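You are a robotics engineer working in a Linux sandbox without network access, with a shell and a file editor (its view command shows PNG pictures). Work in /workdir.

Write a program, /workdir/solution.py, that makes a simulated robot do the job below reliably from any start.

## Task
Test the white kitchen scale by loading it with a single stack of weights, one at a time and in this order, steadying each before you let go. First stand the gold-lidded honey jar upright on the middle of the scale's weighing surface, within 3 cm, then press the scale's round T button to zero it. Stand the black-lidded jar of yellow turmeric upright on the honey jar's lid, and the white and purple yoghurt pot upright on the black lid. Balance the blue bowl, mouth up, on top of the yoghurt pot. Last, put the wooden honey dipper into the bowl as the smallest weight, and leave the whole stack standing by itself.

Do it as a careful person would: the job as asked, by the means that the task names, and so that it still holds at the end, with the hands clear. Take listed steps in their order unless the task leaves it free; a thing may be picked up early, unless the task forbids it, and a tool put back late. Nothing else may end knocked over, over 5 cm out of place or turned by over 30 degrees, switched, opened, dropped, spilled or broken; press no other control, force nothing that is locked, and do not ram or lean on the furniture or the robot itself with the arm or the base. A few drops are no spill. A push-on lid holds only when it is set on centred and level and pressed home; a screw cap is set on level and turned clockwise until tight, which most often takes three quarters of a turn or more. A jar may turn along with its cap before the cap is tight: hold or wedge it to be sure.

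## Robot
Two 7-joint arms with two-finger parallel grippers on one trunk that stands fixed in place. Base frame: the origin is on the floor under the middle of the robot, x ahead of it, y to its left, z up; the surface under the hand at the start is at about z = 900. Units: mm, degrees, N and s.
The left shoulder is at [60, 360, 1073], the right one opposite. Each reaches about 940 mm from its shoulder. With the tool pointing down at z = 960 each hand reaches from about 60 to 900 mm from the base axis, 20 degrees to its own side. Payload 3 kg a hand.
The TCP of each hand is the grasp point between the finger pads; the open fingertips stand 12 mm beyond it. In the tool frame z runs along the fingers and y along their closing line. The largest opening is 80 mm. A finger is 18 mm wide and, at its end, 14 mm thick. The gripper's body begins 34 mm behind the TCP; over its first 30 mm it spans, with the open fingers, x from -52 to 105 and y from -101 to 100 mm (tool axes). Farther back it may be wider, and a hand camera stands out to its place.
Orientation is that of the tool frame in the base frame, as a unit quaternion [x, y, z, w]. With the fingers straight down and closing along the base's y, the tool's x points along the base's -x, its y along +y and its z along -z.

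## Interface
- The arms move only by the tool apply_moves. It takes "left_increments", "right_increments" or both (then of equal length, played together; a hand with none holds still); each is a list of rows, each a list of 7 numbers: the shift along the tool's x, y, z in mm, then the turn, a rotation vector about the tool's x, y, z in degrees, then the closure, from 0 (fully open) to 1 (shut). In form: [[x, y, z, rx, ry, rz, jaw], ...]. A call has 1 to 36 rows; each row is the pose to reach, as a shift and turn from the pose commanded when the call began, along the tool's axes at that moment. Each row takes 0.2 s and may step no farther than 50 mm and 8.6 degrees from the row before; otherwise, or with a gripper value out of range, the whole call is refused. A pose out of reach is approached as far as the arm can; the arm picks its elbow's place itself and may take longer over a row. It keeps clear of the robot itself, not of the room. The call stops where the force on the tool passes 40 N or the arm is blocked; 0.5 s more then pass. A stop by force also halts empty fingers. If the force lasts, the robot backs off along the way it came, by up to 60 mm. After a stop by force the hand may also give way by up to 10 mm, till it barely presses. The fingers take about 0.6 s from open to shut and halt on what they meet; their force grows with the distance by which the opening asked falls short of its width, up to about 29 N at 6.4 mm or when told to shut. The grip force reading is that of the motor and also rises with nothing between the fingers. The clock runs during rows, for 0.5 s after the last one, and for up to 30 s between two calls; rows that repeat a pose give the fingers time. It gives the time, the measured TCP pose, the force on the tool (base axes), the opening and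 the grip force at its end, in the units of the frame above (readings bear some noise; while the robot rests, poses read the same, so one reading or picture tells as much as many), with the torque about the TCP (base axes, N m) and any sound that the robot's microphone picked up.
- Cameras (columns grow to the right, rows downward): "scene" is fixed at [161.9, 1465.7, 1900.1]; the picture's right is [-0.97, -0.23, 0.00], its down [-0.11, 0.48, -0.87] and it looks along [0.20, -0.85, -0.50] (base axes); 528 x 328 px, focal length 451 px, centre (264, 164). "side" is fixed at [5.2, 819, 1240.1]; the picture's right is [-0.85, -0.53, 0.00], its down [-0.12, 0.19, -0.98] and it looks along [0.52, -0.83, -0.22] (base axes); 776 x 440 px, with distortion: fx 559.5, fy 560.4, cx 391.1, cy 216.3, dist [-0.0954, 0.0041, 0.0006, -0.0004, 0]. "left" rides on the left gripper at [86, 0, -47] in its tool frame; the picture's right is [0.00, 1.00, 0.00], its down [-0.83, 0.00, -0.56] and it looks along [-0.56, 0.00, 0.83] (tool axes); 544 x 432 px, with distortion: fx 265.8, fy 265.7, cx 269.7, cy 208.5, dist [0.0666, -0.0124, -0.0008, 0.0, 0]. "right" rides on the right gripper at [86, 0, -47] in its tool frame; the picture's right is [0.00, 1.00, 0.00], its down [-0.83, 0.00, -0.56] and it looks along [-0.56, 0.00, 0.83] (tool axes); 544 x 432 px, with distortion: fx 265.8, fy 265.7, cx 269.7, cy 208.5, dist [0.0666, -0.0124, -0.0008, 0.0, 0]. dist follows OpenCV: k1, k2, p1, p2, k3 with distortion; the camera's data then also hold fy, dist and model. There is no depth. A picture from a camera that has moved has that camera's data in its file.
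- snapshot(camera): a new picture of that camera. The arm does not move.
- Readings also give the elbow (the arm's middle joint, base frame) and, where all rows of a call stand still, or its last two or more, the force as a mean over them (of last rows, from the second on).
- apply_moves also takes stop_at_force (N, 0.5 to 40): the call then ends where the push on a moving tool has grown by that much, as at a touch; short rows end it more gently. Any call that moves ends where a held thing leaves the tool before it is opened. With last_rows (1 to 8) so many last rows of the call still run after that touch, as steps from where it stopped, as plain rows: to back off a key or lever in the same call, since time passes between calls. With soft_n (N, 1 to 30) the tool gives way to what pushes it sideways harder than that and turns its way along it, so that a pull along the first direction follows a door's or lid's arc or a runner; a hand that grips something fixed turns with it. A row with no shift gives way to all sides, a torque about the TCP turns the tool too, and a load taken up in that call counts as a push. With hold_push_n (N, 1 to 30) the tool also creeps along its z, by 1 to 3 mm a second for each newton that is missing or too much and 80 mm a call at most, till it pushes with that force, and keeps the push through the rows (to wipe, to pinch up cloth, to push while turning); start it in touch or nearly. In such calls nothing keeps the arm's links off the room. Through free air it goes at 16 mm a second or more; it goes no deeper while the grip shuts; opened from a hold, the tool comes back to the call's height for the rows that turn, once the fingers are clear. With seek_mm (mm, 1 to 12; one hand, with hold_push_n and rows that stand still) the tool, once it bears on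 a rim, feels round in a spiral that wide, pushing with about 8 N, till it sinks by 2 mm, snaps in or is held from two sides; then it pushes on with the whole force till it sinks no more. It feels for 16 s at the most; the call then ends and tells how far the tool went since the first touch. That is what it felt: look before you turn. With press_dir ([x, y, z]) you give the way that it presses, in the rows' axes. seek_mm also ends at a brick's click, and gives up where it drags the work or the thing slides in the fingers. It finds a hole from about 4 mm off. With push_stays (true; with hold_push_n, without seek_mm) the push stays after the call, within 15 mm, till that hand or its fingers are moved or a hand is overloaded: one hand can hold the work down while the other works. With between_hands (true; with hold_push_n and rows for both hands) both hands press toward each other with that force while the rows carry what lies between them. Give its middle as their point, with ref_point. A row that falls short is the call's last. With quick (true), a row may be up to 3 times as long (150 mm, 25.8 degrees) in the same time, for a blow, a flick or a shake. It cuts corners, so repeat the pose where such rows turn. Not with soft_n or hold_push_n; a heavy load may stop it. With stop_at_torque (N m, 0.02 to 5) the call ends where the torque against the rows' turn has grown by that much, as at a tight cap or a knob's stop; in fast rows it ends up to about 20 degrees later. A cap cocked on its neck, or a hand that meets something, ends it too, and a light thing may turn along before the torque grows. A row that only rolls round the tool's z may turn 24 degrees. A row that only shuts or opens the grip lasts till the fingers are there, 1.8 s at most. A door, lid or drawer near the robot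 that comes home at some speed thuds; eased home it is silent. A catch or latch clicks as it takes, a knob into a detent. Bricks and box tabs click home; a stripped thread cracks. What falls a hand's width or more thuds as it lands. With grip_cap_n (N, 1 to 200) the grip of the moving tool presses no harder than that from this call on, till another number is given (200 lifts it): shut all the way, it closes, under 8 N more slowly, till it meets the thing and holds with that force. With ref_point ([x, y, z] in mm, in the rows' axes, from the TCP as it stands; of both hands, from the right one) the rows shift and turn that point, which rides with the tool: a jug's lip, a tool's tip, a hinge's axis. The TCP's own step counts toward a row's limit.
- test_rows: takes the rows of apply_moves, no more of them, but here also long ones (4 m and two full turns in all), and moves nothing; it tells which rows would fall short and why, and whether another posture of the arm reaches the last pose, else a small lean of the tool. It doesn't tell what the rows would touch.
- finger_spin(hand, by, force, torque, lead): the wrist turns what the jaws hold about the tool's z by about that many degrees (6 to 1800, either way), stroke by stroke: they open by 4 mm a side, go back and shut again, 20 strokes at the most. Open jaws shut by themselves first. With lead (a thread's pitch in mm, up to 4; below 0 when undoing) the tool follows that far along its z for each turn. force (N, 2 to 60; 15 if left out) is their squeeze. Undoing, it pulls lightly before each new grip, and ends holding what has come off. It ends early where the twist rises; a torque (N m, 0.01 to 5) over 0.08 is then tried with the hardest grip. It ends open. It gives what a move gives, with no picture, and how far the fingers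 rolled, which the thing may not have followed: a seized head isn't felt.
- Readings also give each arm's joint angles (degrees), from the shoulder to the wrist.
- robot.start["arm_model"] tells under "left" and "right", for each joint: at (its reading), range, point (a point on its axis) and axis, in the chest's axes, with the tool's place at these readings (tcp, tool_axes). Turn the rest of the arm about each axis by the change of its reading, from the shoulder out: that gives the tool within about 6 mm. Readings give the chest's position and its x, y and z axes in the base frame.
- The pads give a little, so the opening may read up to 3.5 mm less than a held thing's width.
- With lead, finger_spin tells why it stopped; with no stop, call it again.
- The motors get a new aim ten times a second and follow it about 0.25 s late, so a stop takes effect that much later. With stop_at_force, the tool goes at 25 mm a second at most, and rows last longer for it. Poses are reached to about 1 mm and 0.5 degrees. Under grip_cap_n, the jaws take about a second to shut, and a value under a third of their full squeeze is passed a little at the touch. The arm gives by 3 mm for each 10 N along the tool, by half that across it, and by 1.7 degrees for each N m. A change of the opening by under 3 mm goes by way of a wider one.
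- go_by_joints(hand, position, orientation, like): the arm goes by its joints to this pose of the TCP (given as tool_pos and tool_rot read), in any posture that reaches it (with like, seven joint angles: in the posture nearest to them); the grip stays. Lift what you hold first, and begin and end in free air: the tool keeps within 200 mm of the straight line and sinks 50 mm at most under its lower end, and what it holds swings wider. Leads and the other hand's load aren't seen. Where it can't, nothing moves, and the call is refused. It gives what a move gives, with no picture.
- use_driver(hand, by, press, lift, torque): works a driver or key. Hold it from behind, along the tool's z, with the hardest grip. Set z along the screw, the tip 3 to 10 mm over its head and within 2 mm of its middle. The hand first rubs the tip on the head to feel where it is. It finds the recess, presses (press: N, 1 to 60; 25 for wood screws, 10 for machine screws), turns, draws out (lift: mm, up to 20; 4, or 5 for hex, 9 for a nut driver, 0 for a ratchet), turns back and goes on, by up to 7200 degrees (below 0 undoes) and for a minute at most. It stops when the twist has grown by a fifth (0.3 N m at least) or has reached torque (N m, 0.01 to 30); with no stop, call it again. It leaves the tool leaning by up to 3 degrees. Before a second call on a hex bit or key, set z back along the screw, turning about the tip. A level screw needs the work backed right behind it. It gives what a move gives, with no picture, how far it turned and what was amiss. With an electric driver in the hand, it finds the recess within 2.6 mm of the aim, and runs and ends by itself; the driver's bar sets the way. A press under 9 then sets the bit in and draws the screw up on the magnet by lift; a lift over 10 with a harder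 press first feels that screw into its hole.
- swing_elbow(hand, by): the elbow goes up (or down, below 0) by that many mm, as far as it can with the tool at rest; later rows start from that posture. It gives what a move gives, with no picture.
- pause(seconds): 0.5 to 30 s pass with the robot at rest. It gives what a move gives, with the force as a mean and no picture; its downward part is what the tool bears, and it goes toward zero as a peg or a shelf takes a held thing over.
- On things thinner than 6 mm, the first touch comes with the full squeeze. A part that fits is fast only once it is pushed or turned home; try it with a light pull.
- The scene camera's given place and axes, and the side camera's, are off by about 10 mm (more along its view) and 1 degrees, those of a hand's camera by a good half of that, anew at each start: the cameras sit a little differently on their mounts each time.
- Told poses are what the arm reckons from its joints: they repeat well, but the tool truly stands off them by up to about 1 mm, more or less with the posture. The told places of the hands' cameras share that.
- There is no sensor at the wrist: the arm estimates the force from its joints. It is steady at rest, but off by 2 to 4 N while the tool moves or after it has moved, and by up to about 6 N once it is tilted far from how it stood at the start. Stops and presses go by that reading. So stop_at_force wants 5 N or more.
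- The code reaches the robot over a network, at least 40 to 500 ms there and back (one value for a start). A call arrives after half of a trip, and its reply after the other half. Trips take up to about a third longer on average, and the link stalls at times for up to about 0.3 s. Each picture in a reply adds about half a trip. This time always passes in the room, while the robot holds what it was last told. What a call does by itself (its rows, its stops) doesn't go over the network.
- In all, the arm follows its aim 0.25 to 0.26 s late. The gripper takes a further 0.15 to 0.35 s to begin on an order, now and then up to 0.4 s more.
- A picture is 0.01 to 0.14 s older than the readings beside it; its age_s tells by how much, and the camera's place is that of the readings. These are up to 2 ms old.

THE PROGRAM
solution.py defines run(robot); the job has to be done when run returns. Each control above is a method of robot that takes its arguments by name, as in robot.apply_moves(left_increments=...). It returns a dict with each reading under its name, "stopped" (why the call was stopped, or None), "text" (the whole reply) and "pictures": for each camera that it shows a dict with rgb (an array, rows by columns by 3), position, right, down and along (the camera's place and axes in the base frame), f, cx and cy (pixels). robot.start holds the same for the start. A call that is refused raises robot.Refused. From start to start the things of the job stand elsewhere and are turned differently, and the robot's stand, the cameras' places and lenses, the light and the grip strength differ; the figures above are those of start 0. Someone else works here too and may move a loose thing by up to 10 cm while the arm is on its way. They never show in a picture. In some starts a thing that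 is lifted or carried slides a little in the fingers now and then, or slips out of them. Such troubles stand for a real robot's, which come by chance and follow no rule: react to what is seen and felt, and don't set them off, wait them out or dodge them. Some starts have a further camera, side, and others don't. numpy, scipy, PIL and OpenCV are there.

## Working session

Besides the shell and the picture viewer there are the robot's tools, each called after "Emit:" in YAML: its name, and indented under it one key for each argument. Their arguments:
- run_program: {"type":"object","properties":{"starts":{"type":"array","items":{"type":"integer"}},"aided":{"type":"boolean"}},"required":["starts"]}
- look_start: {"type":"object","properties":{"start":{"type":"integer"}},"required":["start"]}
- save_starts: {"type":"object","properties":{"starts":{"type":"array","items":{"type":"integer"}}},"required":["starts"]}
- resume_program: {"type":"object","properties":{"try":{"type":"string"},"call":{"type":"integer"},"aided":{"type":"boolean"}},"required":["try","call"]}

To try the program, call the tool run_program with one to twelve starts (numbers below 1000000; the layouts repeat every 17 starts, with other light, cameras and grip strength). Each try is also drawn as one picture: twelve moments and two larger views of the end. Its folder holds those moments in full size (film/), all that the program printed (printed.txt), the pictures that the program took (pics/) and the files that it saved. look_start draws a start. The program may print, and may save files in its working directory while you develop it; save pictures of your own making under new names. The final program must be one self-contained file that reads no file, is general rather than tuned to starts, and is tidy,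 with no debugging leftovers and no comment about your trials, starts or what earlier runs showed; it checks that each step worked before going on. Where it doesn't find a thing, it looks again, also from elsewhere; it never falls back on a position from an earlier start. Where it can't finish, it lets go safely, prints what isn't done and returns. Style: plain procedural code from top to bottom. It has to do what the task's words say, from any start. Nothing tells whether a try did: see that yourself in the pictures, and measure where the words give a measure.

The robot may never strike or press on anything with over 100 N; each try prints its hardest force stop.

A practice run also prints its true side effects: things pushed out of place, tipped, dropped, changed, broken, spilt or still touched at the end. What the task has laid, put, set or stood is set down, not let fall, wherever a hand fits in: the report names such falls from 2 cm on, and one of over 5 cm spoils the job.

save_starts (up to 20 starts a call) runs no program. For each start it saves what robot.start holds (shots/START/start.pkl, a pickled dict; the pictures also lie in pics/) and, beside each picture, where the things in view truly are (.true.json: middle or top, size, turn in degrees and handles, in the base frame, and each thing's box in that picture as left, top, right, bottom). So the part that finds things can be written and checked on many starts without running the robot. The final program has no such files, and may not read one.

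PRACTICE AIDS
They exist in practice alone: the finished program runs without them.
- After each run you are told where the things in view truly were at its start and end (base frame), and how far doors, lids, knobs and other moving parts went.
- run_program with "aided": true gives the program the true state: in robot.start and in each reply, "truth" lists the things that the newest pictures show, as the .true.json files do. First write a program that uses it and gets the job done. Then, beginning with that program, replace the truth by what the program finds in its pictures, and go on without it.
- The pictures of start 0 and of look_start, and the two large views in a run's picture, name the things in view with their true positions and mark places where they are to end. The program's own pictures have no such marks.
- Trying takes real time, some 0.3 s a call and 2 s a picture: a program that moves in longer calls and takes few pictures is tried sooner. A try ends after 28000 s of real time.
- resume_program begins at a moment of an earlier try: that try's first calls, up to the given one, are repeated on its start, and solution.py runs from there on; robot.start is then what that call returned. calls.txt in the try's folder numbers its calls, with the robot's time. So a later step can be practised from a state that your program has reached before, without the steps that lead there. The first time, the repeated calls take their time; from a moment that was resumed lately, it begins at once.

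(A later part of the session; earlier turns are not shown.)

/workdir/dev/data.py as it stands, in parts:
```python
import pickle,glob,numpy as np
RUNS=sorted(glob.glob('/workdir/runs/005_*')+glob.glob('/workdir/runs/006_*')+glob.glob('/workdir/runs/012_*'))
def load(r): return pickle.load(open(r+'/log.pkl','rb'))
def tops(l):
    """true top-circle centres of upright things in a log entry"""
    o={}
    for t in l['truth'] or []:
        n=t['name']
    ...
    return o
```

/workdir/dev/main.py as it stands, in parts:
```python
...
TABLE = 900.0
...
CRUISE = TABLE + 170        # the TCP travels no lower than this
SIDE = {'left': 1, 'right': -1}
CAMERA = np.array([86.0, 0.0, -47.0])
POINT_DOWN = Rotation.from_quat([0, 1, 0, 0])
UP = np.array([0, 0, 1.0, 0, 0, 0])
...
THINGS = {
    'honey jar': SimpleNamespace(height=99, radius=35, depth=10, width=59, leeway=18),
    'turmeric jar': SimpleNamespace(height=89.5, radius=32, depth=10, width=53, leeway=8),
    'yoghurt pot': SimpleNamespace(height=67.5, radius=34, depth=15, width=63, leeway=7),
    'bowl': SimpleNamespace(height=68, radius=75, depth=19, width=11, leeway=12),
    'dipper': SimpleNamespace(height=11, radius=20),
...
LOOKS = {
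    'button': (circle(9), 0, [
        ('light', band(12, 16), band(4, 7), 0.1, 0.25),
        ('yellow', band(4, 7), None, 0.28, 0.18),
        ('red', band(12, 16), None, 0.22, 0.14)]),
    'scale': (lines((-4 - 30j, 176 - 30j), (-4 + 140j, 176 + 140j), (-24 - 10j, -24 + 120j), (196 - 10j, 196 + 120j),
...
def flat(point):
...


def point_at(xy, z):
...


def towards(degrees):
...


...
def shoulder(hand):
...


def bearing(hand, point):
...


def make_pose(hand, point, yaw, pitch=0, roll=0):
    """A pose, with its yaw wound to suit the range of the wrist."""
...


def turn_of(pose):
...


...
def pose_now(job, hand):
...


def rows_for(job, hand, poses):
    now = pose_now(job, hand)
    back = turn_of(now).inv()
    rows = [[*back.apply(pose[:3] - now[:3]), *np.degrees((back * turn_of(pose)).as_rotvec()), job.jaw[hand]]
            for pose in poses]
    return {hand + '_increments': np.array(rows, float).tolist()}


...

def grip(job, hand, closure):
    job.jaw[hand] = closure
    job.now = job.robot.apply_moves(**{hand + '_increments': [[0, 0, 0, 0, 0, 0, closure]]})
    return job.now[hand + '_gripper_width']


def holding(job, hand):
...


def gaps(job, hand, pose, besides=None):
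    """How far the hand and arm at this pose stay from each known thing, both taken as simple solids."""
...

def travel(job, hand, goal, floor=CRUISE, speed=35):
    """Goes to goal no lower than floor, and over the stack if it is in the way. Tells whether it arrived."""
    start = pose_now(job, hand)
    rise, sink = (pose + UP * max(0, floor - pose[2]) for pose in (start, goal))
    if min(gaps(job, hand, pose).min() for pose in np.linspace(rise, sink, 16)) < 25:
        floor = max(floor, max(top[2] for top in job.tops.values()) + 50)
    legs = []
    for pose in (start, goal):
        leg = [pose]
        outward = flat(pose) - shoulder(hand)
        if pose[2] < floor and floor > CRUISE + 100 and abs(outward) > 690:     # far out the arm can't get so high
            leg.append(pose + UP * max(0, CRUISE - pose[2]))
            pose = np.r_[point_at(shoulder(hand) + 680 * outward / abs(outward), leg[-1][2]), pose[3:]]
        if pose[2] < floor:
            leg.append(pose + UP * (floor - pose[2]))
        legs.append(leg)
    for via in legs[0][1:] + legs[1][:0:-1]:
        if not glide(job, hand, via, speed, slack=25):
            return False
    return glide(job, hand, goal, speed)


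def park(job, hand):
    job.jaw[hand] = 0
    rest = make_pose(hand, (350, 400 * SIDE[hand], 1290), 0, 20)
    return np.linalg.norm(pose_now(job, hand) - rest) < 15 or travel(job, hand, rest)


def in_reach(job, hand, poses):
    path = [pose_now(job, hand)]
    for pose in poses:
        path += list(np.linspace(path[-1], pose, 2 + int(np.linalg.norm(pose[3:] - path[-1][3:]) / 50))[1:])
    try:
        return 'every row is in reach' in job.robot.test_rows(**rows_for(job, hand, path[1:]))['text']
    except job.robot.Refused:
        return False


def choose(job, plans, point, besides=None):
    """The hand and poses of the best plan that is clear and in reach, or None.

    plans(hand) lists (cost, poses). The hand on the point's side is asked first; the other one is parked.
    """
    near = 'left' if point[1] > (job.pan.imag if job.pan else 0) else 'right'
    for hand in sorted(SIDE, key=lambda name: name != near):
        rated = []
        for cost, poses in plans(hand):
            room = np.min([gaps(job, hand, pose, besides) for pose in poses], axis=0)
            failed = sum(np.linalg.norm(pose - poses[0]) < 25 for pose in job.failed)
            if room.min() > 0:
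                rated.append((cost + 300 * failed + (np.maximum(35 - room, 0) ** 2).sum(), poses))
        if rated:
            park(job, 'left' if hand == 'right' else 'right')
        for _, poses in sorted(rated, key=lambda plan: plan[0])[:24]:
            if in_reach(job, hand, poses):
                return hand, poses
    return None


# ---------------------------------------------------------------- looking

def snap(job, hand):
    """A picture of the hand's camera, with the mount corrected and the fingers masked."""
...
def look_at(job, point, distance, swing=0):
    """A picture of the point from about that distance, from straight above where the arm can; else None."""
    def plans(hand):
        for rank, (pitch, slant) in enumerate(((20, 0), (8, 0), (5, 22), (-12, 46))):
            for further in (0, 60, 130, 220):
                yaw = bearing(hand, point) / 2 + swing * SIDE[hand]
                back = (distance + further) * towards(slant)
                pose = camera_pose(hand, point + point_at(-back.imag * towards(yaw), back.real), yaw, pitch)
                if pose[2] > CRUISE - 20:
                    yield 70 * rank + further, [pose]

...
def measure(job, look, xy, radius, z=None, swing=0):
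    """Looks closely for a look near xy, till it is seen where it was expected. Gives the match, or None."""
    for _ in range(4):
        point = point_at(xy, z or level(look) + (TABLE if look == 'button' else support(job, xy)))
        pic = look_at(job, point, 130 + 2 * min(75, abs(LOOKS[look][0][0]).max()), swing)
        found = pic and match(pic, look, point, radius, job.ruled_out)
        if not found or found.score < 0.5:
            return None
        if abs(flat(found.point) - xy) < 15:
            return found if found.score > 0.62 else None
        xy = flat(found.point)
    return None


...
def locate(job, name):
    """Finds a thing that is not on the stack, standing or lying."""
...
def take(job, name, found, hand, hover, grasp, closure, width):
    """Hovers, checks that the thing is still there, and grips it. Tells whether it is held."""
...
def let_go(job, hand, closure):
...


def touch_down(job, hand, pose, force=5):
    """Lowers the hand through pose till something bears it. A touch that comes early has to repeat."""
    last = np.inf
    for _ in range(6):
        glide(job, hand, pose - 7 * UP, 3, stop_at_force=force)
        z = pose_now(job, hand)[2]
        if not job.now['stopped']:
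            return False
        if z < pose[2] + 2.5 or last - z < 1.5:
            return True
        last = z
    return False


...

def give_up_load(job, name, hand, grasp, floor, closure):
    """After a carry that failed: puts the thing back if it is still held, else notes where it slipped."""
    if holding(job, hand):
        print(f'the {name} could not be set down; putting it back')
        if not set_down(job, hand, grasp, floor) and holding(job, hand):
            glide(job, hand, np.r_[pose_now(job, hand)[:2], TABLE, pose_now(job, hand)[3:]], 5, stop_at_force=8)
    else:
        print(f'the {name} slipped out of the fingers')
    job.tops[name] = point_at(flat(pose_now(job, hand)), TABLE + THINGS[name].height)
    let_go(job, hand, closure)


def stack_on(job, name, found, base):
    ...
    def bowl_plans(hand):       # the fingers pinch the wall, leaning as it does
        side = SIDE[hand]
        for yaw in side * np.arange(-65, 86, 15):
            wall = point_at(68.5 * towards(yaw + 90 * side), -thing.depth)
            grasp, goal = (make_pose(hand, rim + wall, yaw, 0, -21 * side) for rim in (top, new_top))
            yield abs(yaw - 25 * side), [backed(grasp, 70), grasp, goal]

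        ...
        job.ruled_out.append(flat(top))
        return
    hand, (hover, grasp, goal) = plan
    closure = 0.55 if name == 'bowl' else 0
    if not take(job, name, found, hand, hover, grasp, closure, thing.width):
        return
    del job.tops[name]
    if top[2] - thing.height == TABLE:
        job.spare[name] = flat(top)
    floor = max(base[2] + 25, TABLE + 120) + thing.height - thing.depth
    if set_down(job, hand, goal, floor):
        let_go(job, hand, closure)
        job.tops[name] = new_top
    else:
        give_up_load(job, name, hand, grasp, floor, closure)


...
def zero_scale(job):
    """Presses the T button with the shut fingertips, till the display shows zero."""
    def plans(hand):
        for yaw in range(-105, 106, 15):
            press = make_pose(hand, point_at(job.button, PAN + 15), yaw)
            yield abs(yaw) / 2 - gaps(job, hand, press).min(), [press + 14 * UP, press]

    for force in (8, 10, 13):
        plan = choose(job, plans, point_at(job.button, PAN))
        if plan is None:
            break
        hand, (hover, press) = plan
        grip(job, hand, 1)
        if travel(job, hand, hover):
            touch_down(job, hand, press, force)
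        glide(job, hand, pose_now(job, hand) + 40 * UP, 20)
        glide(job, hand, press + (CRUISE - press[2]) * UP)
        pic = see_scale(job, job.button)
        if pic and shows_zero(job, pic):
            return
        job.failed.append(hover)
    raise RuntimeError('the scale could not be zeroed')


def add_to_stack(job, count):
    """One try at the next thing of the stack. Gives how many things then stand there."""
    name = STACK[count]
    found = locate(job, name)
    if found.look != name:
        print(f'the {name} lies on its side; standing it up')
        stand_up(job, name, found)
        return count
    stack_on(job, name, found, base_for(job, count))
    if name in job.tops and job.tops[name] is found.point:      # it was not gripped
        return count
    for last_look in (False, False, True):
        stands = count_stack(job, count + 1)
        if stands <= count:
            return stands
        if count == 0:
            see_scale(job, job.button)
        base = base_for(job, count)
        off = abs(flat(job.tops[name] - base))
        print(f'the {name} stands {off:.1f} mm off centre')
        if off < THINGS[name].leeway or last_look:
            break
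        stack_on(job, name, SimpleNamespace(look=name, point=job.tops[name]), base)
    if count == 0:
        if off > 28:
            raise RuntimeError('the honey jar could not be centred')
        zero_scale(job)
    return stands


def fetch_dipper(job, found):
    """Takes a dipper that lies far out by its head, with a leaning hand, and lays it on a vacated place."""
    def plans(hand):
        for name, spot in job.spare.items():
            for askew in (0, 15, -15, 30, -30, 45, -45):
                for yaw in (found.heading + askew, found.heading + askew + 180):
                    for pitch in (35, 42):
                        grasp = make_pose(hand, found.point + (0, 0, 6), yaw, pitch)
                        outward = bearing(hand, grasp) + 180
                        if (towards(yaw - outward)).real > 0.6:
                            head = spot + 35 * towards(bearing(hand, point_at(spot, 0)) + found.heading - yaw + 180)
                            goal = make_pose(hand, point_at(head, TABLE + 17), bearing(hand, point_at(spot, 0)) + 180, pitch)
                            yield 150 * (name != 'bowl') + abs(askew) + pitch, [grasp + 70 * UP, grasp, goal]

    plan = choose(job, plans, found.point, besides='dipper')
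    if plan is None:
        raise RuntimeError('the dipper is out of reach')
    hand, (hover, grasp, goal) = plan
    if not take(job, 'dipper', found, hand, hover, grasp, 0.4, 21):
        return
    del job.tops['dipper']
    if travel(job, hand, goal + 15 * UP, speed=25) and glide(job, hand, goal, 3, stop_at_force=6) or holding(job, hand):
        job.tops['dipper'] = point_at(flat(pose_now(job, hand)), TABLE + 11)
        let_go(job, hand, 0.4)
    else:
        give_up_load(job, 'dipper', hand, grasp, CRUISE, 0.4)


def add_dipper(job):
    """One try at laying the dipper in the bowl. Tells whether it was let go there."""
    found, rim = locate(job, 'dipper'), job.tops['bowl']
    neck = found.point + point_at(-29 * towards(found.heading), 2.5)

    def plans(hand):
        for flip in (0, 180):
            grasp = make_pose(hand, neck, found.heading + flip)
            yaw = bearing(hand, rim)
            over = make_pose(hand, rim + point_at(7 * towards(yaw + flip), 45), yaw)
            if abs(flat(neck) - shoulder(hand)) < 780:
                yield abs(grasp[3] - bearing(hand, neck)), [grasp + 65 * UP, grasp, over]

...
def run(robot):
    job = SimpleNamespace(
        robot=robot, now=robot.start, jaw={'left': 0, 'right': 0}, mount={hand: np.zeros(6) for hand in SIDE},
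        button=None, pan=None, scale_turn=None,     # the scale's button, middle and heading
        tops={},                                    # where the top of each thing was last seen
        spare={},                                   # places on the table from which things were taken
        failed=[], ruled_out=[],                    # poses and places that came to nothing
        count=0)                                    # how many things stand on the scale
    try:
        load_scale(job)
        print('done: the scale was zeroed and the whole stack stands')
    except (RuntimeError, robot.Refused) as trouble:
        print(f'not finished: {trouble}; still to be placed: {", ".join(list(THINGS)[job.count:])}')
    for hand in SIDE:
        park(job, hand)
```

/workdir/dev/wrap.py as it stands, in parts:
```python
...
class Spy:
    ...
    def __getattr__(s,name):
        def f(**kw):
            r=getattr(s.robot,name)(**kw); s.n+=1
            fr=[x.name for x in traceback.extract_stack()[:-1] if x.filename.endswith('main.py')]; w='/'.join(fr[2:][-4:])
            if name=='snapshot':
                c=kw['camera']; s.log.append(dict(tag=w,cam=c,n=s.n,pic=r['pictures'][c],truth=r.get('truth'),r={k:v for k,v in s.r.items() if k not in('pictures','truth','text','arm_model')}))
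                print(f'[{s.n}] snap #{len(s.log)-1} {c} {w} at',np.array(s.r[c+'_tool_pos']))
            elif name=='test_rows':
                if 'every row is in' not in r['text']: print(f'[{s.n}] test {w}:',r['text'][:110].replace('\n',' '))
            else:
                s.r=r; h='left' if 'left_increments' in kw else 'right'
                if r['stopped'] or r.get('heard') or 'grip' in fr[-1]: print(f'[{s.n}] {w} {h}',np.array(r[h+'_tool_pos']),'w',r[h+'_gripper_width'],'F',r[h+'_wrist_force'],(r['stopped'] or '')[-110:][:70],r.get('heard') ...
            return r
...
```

```bash
cd /workdir; cat > dev/e11.py <<'E'
import sys; sys.path.insert(0,'/workdir/dev')
from data import *
from collections import defaultdict
np.set_printoptions(precision=1,suppress=True)
u=np.exp(1j*np.radians(-115)); G=defaultdict(list)
for r in RUNS:
    L=load(r); prev=None
    for l in L:
        t=[t for t in l['truth'] if t['name']=='cereal bowl']
        if not t: continue
        c=np.array(t[0]['centre']); p=np.array(l['r']['right_tool_pos'])
        if l['tag'] in('cereal bowl grip','cereal bowl over','bowl set'):
            d=complex(*(p-c)[:2])/u; G[l['tag']].append([d.real,d.imag,p[2]-c[2],t[0]['tilt']])
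        if l['tag'] in('cereal bowl grip','bowl placed') : d=complex(*(c-prev)[:2])/u; G['shift '+l['tag']].append([d.real,d.imag,c[2]-prev[2],t[0]['tilt']])
        prev=c
for k,v in G.items(): print(k,np.mean(v,0),np.std(v,0))
for s in(100,120):
    for l in load(f'runs/013_start{s}'):
        T=tops(l)
        if 'bowl' in T and 'yoghurt' in T and T['yoghurt'][2]>1100: print(s,l['n'],T['bowl'],T['yoghurt'],[t['tilt'] for t in l['truth'] if t['name']=='cereal bowl'])
E
python3 dev/e11.py | uniq -f2 | head -16
```

```text
cereal bowl grip [69.8  1.8 14.3  0.1] [0.5 0.5 0.3 0.3]
shift cereal bowl grip [-1.4 -1.8  0.1  0.1] [0.6 0.6 0.3 0.3]
cereal bowl over [70.1  1.9 13.4  1.3] [0.5 0.6 0.8 0.9]
bowl set [70.   2.1 13.   1.4] [0.5 0.8 0.6 0.8]
shift bowl placed [-0.9  0.2 -1.1  0. ] [0.7 0.5 0.4 0. ]
100 138 [ 650. -183.  968.] [ 586.   51. 1174.] [0]
100 173 [ 584.   54. 1242.] [ 586.   51. 1174.] [0]
120 144 [ 550. -183.  968.] [ 486.   50. 1174.] [0]
120 152 [ 520. -129.  968.] [ 486.   50. 1174.] [0]
120 156 [ 515. -119.  968.] [ 486.   50. 1174.] [0]
120 185 [ 490.   56. 1242.] [ 486.   50. 1174.] [0]
```

```bash
cd /workdir; python3 - <<'E'
s=open('dev/main.py').read()
a=s.index('def rows_for'); b=s.index('def grip(')
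s=s[:a]+'''def stretch(hand, pose):
    """How far the wrist's centre is from the shoulder at this pose."""
    fingers = turn_of(pose).apply([0, 0, 1])
    arm = pose[:3] - 207 * fingers - point_at(shoulder(hand), 1073)
    along = arm @ fingers
    return np.hypot(np.linalg.norm(arm - along * fingers) - 88, along)


def path_between(hand, start, goal):
    """Poses along the straight line, drawn in toward the shoulder where the arm would be stretched."""
    path = np.linspace(start, goal, 13)
    for pose in path[1:]:
        for _ in range(12):
            excess = stretch(hand, pose) - REACH
            if excess > 0.5:
                pose[:3] -= point_at(excess * towards(bearing(hand, pose)), 0)
    return path


def rows_for(job, hand, poses):
    now = pose_now(job, hand)
    back, spin, rows = turn_of(now).inv(), np.zeros(3), []
    for pose in poses:
        short = np.degrees((back * turn_of(pose)).as_rotvec())
        long = short * (1 - 360 / max(np.linalg.norm(short), 1e-9))
        spin = min(short, long, key=lambda way: np.linalg.norm(way - spin))
        rows.append([*back.apply(pose[:3] - now[:3]), *spin, job.jaw[hand]])
    return {hand + '_increments': np.array(rows, float).tolist()}


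def glide(job, hand, goal, speed=35, slack=5, **options):
    """Moves to goal, easing in and out, at speed mm a row. Tells whether it came within slack."""
    for _ in range(8):
        path = path_between(hand, pose_now(job, hand), goal)
        steps = np.diff(path, axis=0)
        steps = np.maximum(np.linalg.norm(steps[:, :3], axis=1), 5 * np.linalg.norm(steps[:, 3:], axis=1))
        run_up = np.r_[0, np.cumsum(steps + 1e-6)]
        length = min(run_up[-1], 26 * speed, 700)
        time = np.linspace(0, 1, 3 + int(1.25 * length / speed))
        pace = np.cumsum(np.minimum(0.2, np.minimum(time[1:], 1 - time[:-1])))
        poses = np.array([np.interp(length * pace / pace[-1], run_up, part) for part in path.T]).T
        job.now = job.robot.apply_moves(**rows_for(job, hand, poses), **options)
        if job.now['stopped'] or length == run_up[-1]:
            break
    miss = goal - pose_now(job, hand)
    return not job.now['stopped'] and max(np.linalg.norm(miss[:3]), 2 * np.linalg.norm(miss[3:])) < slack


'''+s[b:]
a=s.index('def travel'); b=s.index('def park')
s=s[:a]+'''def route(job, hand, start, goal, floor=CRUISE):
    """The poses to pass, up, across and down: no lower than floor, and over the stack if it is in the way."""
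    for height in (floor, max([floor] + [top[2] + 50 for top in job.tops.values()])):
        rise, sink = (path_between(hand, pose, pose + UP * max(0, height - pose[2]))[-1] for pose in (start, goal))
        if min(gaps(job, hand, pose).min() for pose in path_between(hand, rise, sink)) > 25:
            break
    return [rise] * int(start[2] < height - 2) + [sink] * int(goal[2] < height - 2) + [goal]


def travel(job, hand, goal, floor=CRUISE, speed=35):
    """Goes to goal by a clear route. Tells whether it arrived."""
    job.hand = hand
    *vias, goal = route(job, hand, pose_now(job, hand), goal, floor)
    return all(glide(job, hand, via, speed, slack=25) for via in vias) and glide(job, hand, goal, speed)


'''+s[b:]
a=s.index('def park'); b=s.index('# ---------------------------------------------------------------- looking')
s=s[:a]+'''def park(job, hand):
    job.jaw[hand] = 0
    rest = make_pose(hand, (350, 400 * SIDE[hand], 1290), 0, 20)
    if np.linalg.norm(pose_now(job, hand) - rest) > 15:
        travel(job, hand, rest)


def in_reach(job, hand, poses):
    path = [pose_now(job, hand)]
    for pose in route(job, hand, path[0], poses[0]) + list(poses[1:]):
        far = np.linalg.norm(pose[3:] - path[-1][3:]) > 40
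        path += list(path_between(hand, path[-1], pose)[2::2]) if far else [pose]
    try:
        return 'every row is in reach' in job.robot.test_rows(**rows_for(job, hand, path[1:]))['text']
    except job.robot.Refused:
        return False


def choose(job, plans, point, besides=None):
    """The hand and poses of the best plan that is clear and in reach, or None.

    plans(hand) lists (cost, poses). The hand on the point's side is asked first; the other one is parked.
    """
    leftward = point[1] - (job.pan.imag if job.pan else 0) + 30 * SIDE[job.hand]
    for hand in sorted(SIDE, key=lambda name: -leftward * SIDE[name]):
        rated = []
        for cost, poses in plans(hand):
            if max(stretch(hand, pose) for pose in poses) < REACH:
                room = np.min([gaps(job, hand, pose, besides) for pose in poses], axis=0)
                failed = sum(np.linalg.norm(pose - poses[0]) < 25 for pose in job.failed)
                if room.min() > 0:
                    rated.append((cost + 300 * failed + (np.maximum(35 - room, 0) ** 2).sum(), poses))
        if rated:
            park(job, OTHER[hand])
        for _, poses in sorted(rated, key=lambda plan: plan[0])[:24]:
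            if in_reach(job, hand, poses):
                return hand, poses
    return None


'''+s[b:]
s=s.replace("SIDE = {'left': 1, 'right': -1}\n","REACH = 710                 # the farthest that the wrist's centre is taken from the shoulder\nSIDE = {'left': 1, 'right': -1}\nOTHER = {'left': 'right', 'right': 'left'}\n")
s=s.replace("park(job, 'left' if hand == 'right' else 'right')","park(job, OTHER[hand])")
s=s.replace("robot=robot, now=robot.start, jaw","robot=robot, now=robot.start, hand='right', jaw")
s=s.replace("""enumerate(((20, 0), (8, 0), (5, 22), (-12, 46))):
            for further in (0, 60, 130, 220):""","""enumerate(((20, 0), (8, 0), (10, 12), (0, 24), (-12, 36), (-20, 48))):
            for further in (0, 50, 110, 180):""").replace("yield 70 * rank + further","yield 60 * rank + further")
# bowl set-down
s=s.replace("wall = point_at(68.5 * towards","wall = point_at(70 * towards")
a=s.index('def touch_down'); b=s.index('def give_up_load')
s=s[:a]+'''def touch_down(job, hand, pose, past=7, force=5):
    """Lowers the hand to pose and at most `past` mm on. Tells whether it touched; an early touch has to repeat."""
    last = np.inf
    for _ in range(6):
        glide(job, hand, pose - past * UP, 3, stop_at_force=force)
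        z = pose_now(job, hand)[2]
        if not job.now['stopped'] or z < pose[2] + 2.5 or last - z < 1.5:
            break
        last = z
    return bool(job.now['stopped'])


def set_down(job, name, hand, pose, floor):
    """Carries the load over pose and lowers it till it stands steady. Tells whether it does."""
    if not (holding(job, hand) and travel(job, hand, pose + 20 * UP, floor, 22)):
        return False
    if name in ('bowl', 'dipper'):      # held off centre: pressing down would lever them
        touch_down(job, hand, pose, past=1.5)
    elif touch_down(job, hand, pose) and holding(job, hand):
        glide(job, hand, pose_now(job, hand) - 1.2 * UP, 3)
    else:
        return False
    job.now = job.robot.pause(seconds=0.8)
    return holding(job, hand)


'''+s[b:]
s=s.replace("set_down(job, hand, grasp, floor)","set_down(job, name, hand, grasp, floor)").replace("if set_down(job, hand, goal, floor)","if set_down(job, name, hand, goal, floor)")
s=s.replace("touch_down(job, hand, press, force)","touch_down(job, hand, press, force=force)")
a=s.index('def fetch_dipper'); b=s.index('def add_dipper')
s=s[:a]+'''def fetch_dipper(job, found):
    """Takes a dipper that lies far out by its head, with a leaning hand, and lays it on a vacated place."""
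    def plans(hand):
        for spot, free in job.spare:
            inward = bearing(hand, point_at(spot, 0)) + 180
            cramped = 2 * (75 - free) + 4 * max(0, 240 - abs(spot - job.pan))
            for yaw in found.heading + np.array([0, 15, -15, 30, -30, 45, -45]) + np.array([[0], [180]]):
                for askew, yaw in enumerate(yaw):
                    if towards(yaw - bearing(hand, found.point)).real < -0.6:
                        grasp = make_pose(hand, found.point + (0, 0, 6), yaw, 35)
                        head = spot + 35 * towards(inward + found.heading - yaw)
                        goal = make_pose(hand, point_at(head, TABLE + 17), inward, 35)
                        yield cramped + 8 * askew, [grasp + 70 * UP, grasp, goal]

    plan = choose(job, plans, found.point, besides='dipper')
    if plan is None:
        raise RuntimeError('the dipper is out of reach')
    hand, (hover, grasp, goal) = plan
    if not take(job, 'dipper', found, hand, hover, grasp, 0.4, 21):
        return
    del job.tops['dipper']
    if set_down(job, 'dipper', hand, goal + UP, CRUISE):
        job.tops['dipper'] = point_at(flat(goal), TABLE + 11)
        let_go(job, hand, 0.4)
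    else:
        give_up_load(job, 'dipper', hand, grasp, CRUISE, 0.4)


'''+s[b:]
s=s.replace("""            for yaw in found.heading + np.array([0, 15, -15, 30, -30, 45, -45]) + np.array([[0], [180]]):
                for askew, yaw in enumerate(yaw):
                    if""","""            for askew in (0, 15, -15, 30, -30, 45, -45):
                for yaw in (found.heading + askew, found.heading + askew + 180):
                    if""").replace("cramped + 8 * askew","cramped + abs(askew)")
s=s.replace("job.spare[name] = flat(top)","job.spare.append((flat(top), thing.radius))")
s=s.replace("spare={},                                   # places on the table from which things were taken","spare=[],                                   # vacated places on the table, each with its free radius")
s=s.replace("""    found = locate(job, name)
    if found.look != name:""","""    before = job.tops.get(name)
    found = locate(job, name)
    if before is not None and before[2] == found.point[2] and np.linalg.norm(before - found.point) > 40:
        job.spare.append((flat(before), THINGS[name].radius - 15))
    if found.look != name:""")
s=s.replace("if abs(flat(neck) - shoulder(hand)) < 780:\n                yield abs(grasp[3] - bearing(hand, neck)), [grasp + 65 * UP, grasp, over]","yield abs(grasp[3] - bearing(hand, neck)), [grasp + 65 * UP, grasp, over]")
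s=s.replace("pic = look_at(job, point, 130 + 2 * min(75, abs(LOOKS[look][0][0]).max()), swing)","pic = look_at(job, point, 280 if look == 'bowl' and not z else 190, swing)")
open('dev/main.py','w').write(s)
s=open('dev/wrap.py').read()
s=s.replace("r['text'][:110]","r['text'][28:130]")
open('dev/wrap.py','w').write(s)
E
python3 -c "import sys; sys.path.insert(0,'dev'); import wrap"
```

```text
(no output)
```

Emit:
run_program:
  starts: [100,120]
  aided: true

```text
start 100: the program ran to its end; ended at 627 s after 331 calls; force stops 0; side effects: none; picture: runs/014_start100/film.png
truly, at the start (base frame, mm): honey jar middle [505.0, -195.0, 948.0], turned -47.0 degrees; kitchen scale pan top [588.0, 50.0, 918.0], turned -90.0 degrees; kitchen scale tare button middle [484.0, -5.0, 919.0], slid to -0.0 (shut 0.0, open 2.0); turmeric jar middle [614.0, 209.0, 943.0], turned -57.0 degrees; lid middle [505.0, -195.0, 992.0], turned -47.0 degrees; yoghurt pot middle [430.0, 308.0, 934.0], turned 109.0 degrees; black jar lid middle [614.0, 209.0, 982.0], turned -57.0 degrees; cereal bowl middle [650.0, -183.0, 934.0], turned -90.0 degrees; honey dipper middle [927.0, -98.0, 908.0], turned -132.0 degrees; tea strainer middle [665.0, -450.0, 924.0], turned 82.0 degrees; kitchen scale middle [570.0, 50.0, 909.0], turned -90.0 degrees; glass mug middle [798.0, -450.0, 961.0], turned -125.0 degrees; cooktop plus key middle [678.0, 476.0, 958.0], slid to -0.0 (shut 0.0, open 2.0)
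truly, at the end (base frame, mm): honey jar middle [589.0, 51.0, 966.0], turned -48.0 degrees; kitchen scale pan top [588.0, 50.0, 918.0], turned -90.0 degrees; kitchen scale tare button middle [484.0, -5.0, 919.0], slid to -0.0 (shut 0.0, open 2.0); turmeric jar middle [585.0, 51.0, 1060.0], turned -72.0 degrees; lid middle [589.0, 51.0, 1010.0], turned -48.0 degrees; yoghurt pot middle [585.0, 50.0, 1141.0], turned 110.0 degrees; black jar lid middle [585.0, 51.0, 1099.0], turned -72.0 degrees; cereal bowl middle [582.0, 52.0, 1208.0], turned -87.0 degrees; honey dipper middle [654.0, -181.0, 909.0], turned -164.0 degrees
truly, parts that move: kitchen scale tare button slides from 0 (shut) to 2 (open) mm: -0 at the start, -0 to 1.6 on the way, -0 at the end; cooktop plus key slides from 0 (shut) to 2 (open) mm: -0 at the start, -0 to -0 on the way, -0 at the end; cooktop minus key slides from 0 (shut) to 2 (open) mm: -0 at the start, -0 to -0 on the way, -0 at the end; top drawer unit drawer slides from 0 (shut) to 475 (open) mm: 0 at the start, 0 to 0 on the way, 0 at the end; second drawer unit drawer slides from 0 (shut) to 475 (open) mm: 0 at the start, 0 to 0 on the way, 0 at the end; tea cupboard drawer slides from 0 (shut) to 475 (open) mm: 0 at the start, 0 to 0 on the way, 0 at the end; pan cupboard drawer slides from 0 (shut) to 475 (open) mm: 0 at the start, 0 to 0 on the way, 0 at the end

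start 120: the program ran to its end; ended at 323 s after 199 calls; force stops 0; side effects: none; picture: runs/014_start120/film.png
truly, at the start (base frame, mm): honey jar middle [337.0, -388.0, 948.0], turned 175.0 degrees; kitchen scale pan top [488.0, 50.0, 918.0], turned -90.0 degrees; turmeric jar middle [617.0, 196.0, 943.0], turned -144.0 degrees; lid middle [337.0, -388.0, 992.0], turned 175.0 degrees; yoghurt pot middle [369.0, 286.0, 934.0], turned -123.0 degrees; black jar lid middle [617.0, 196.0, 982.0], turned -144.0 degrees; cereal bowl middle [550.0, -183.0, 934.0], turned -90.0 degrees; honey dipper middle [827.0, -98.0, 908.0], turned -132.0 degrees; glass mug middle [698.0, -450.0, 961.0], turned -125.0 degrees; tea strainer middle [565.0, -450.0, 924.0], turned 82.0 degrees; lid middle [920.0, -440.0, 1085.0], turned -100.0 degrees; cooktop plus key middle [578.0, 476.0, 958.0], slid to -0.0 (shut 0.0, open 2.0); wooden spoon middle [680.0, 365.0, 908.0], turned 2.0 degrees; cooktop minus key middle [578.0, 527.0, 958.0], slid to -0.0 (shut 0.0, open 2.0); glass milk bottle middle [920.0, -440.0, 994.0], turned -100.0 degrees; glass mug middle [790.0, 38.0, 969.0], turned -90.0 degrees
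truly, at the end (base frame, mm): honey jar middle [489.0, 49.0, 966.0], turned 176.0 degrees; kitchen scale pan top [488.0, 50.0, 918.0], turned -90.0 degrees; kitchen scale tare button middle [384.0, -5.0, 919.0], slid to -0.0 (shut 0.0, open 2.0); turmeric jar middle [489.0, 48.0, 1060.0], turned -144.0 degrees; lid middle [489.0, 49.0, 1010.0], turned 176.0 degrees; yoghurt pot middle [487.0, 48.0, 1141.0], turned -123.0 degrees; black jar lid middle [489.0, 48.0, 1099.0], turned -144.0 degrees; cereal bowl middle [488.0, 52.0, 1208.0], turned -89.0 degrees; honey dipper middle [487.0, 51.0, 1204.0], turned -135.0 degrees; cooktop plus key middle [578.0, 476.0, 958.0], slid to -0.0 (shut 0.0, open 2.0); cooktop minus key middle [578.0, 527.0, 958.0], slid to -0.0 (shut 0.0, open 2.0); tea strainer middle [565.0, -450.0, 924.0], turned 82.0 degrees; teaspoon middle [350.0, -600.0, 907.0], turned -90.0 degrees
truly, parts that move: cooktop plus key slides from 0 (shut) to 2 (open) mm: -0 at the start, -0 to -0 on the way, -0 at the end; cooktop minus key slides from 0 (shut) to 2 (open) mm: -0 at the start, -0 to -0 on the way, -0 at the end; kitchen scale tare button slides from 0 (shut) to 2 (open) mm: -0 at the start, -0 to 1.5 on the way, -0 at the end; top drawer unit drawer slides from 0 (shut) to 475 (open) mm: 0 at the start, 0 to 0 on the way, 0 at the end; tea cupboard drawer slides from 0 (shut) to 475 (open) mm: 0 at the start, 0 to 0 on the way, 0 at the end; second drawer unit drawer slides from 0 (shut) to 475 (open) mm: 0 at the start, 0 to 0 on the way, 0 at the end; cooktop power key slides from 0 (shut) to 2 (open) mm: -0 at the start, -0 to -0 on the way, -0 at the end
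```

```bash
cd /workdir; for s in 100 120; do echo == $s; grep -B1000 "yoghurt pot stands" runs/014_start$s/out.txt | grep -E "SHORT|test|no grip|slip" | cut -c1-170 | head -5;  grep -A1000 "yoghurt pot stands" runs/014_start$s/out.txt | cut -c1-150 | awk '/test /{n++; if(n%5!=1) next} {print}' | head -42; done
```

```text
== 100
the yoghurt pot stands 1.6 mm off centre
[124] snap #30 right search/measure/look_at/snap at [ 678.6 -175.4 1180.6]
      bowl 0.90 [ 651.  -182.2  968. ]  err [1.  0.8]
[128] snap #31 right add_to_stack/stack_on/take/snap at [ 610.8 -268.1 1014.5]
      bowl 0.23 [ 644.5 -189.9  968. ]  err [ -6.5 -59.9]
no grip on the bowl; looking again
[132] snap #32 right search/measure/look_at/snap at [ 669.4 -179.7 1181.7]
      bowl 0.92 [ 651.2 -130.2  968. ]  err [ 0.2 -0.2]
[135] snap #33 right search/measure/look_at/snap at [ 669.  -126.4 1180.1]
      bowl 0.91 [ 651.3 -129.1  968. ]  err [0.3 0.9]
[139] snap #34 right add_to_stack/stack_on/take/snap at [ 610.5 -214.8 1014.3]
      bowl 0.80 [ 653.4 -128.9  968. ]  err [2.4 1.1]
[141] add_to_stack/stack_on/take/grip right [ 621.3 -192.6  948.3] w 10.8 F [-2.2, -0.6, 1.8]  
[147] add_to_stack/stack_on/let_go/grip right [ 555.6  -14.  1221.2] w 35.9 F [-1.3, -1.3, 2.2]  
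[151] snap #35 right count_stack/measure/look_at/snap at [ 568.2   43.5 1367.7]
      bowl 0.91 [ 584.1   53.5 1242. ]  err [2.1 1.5]
the bowl stands 4.4 mm off centre
[154] snap #36 right locate/search/look_at/snap at [ 493.5 -273.5 1246.7]
      dipper 0.00 [ 430. -280.  911.]  err [-471.6 -153.8]
[158] snap #37 left locate/search/look_at/snap at [ 494.2  273.2 1245.8]
      dipper 0.40 [611.5 -43.4 911. ] 108 err [-290.1   82.8]
[162] snap #38 right locate/search/look_at/snap at [ 668.8 -281.1 1249.9]
      dipper 0.87 [ 902.5 -124.6  911. ] -131 err [0.9 1.6]
[166] snap #39 right search/measure/look_at/snap at [ 848.1 -185.6 1056.5]
      dipper 0.87 [ 902.3 -125.2  911. ] -132 err [0.7 1. ]
[172] snap #40 right add_dipper/fetch_dipper/take/snap at [ 901.5 -125.1  987.7]
      dipper 0.88 [ 901.8 -126.5  911. ] -132 err [ 0.3 -0.3]
[174] add_dipper/fetch_dipper/take/grip right [ 902.4 -125.2  916.8] w 20.9 F [-2.8, 0.0, 2.0]  
[180] add_dipper/fetch_dipper/let_go/grip right [ 617.  -192.9  916.2] w 48.1 F [-2.0, 0.4, 2.7]  
[187] snap #41 right search/measure/look_at/snap at [ 680.7 -181.6 1076.8]
      dipper 0.83 [ 615.1 -192.1  911. ] -163 err [-0.4  0.4]
[193] snap #42 right add_dipper/fetch_dipper/take/snap at [ 615.2 -191.   987.6]
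      dipper 0.87 [ 615.4 -192.8  911. ] -164 err [-0.  -0.3]
[195] add_dipper/fetch_dipper/take/grip right [ 615.6 -192.6  916.1] w 20.9 F [-1.8, 0.0, 1.3]  
[201] add_dipper/fetch_dipper/let_go/grip right [ 617.7 -192.7  917.2] w 48.1 F [-2.5, 0.0, 2.1]  
[208] snap #43 right search/measure/look_at/snap at [ 681.8 -182.6 1077.2]
      dipper 0.87 [ 618.2 -191.9  911. ] -163 err [-0.3  0.6]
[214] snap #44 right add_dipper/fetch_dipper/take/snap at [ 617.2 -192.3  987. ]
      dipper 0.87 [ 617.5 -192.3  911. ] -164 err [-0.9  0.2]
[216] add_dipper/fetch_dipper/take/grip right [ 618.2 -191.8  916.8] w 21.2 F [-2.1, 0.1, 1.0]  
[222] add_dipper/fetch_dipper/let_go/grip right [ 617.7 -192.2  917. ] w 48.1 F [-1.5, -0.4, 2.6]  
[229] snap #45 right search/measure/look_at/snap at [ 681.5 -183.9 1077.2]
== 120
the yoghurt pot stands 1.1 mm off centre
[139] snap #35 right search/measure/look_at/snap at [ 605.6 -164.2 1174.3]
      bowl 0.88 [ 549.4 -183.5  968. ]  err [-0.6 -0.5]
[143] snap #36 right add_to_stack/stack_on/take/snap at [ 508.6 -269.1 1015.7]
      bowl 0.82 [ 552.  -182.2  968. ]  err [2.  0.8]
[145] add_to_stack/stack_on/take/grip right [ 520.6 -247.1  948.2] w 11.2 F [0.6, 0.4, -1.7]  
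[151] add_to_stack/stack_on/let_go/grip right [ 459.7  -13.7 1221.2] w 36.2 F [-0.5, 0.8, -2.0]  
[155] snap #37 right count_stack/measure/look_at/snap at [ 473.2   43.5 1367.6]
      bowl 0.95 [ 489.2   52.2 1242. ]  err [1.2 0.2]
the bowl stands 2.6 mm off centre
[159] snap #38 right search/measure/look_at/snap at [ 777.2 -121.4 1082.9]
      dipper 0.82 [ 801.3 -127.5  911. ] -131 err [-0.3 -1.3]
[164] snap #39 right add_dipper/fetch_dipper/take/snap at [ 800.9 -127.5  986.2]
      dipper 0.90 [ 799.4 -129.1  911. ] -132 err [-2.1 -2.9]
[166] add_dipper/fetch_dipper/take/grip right [ 801.9 -127.6  917.7] w 21.1 F [0.4, 0.4, -2.6]  
[172] add_dipper/fetch_dipper/let_go/grip right [ 517.2 -195.7  917.1] w 48.1 F [-1.3, 0.1, -4.1]  
[179] snap #40 right search/measure/look_at/snap at [ 580.3 -183.7 1077. ]
      dipper 0.71 [ 519.1 -196.9  911. ] -159 err [ 0.8 -0.9]
[183] snap #41 right add_dipper/take/snap at [ 546.4 -187.8  978.7]
      dipper 0.72 [ 518.  -196.3  911. ] -160 err [-0.2 -0.3]
[185] add_dipper/take/grip right [ 546.1 -186.4  913.5] w 8.2 F [0.7, 0.6, -0.3]  
[190] add_dipper/let_go/grip right [ 484.7   47.2 1218.5] w 22.3 F [1.3, 0.5, -1.4]  
[195] snap #42 right count_stack/measure/look_at/snap at [ 473.1   42.7 1367.9]
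      bowl 0.94 [ 488.9   52.5 1242. ]  err [0.9 0.5]
[198] snap #43 right dipper_in_bowl/look_at/snap at [ 483.1   50.5 1351.1]
      dipper in bowl 0.58 [ 461.2   23.4 1206. ] -134 err [ 1.1 -0.7]
done: the scale was zeroed and the whole stack stands
clock 322.9 cpu 9.67019421
```

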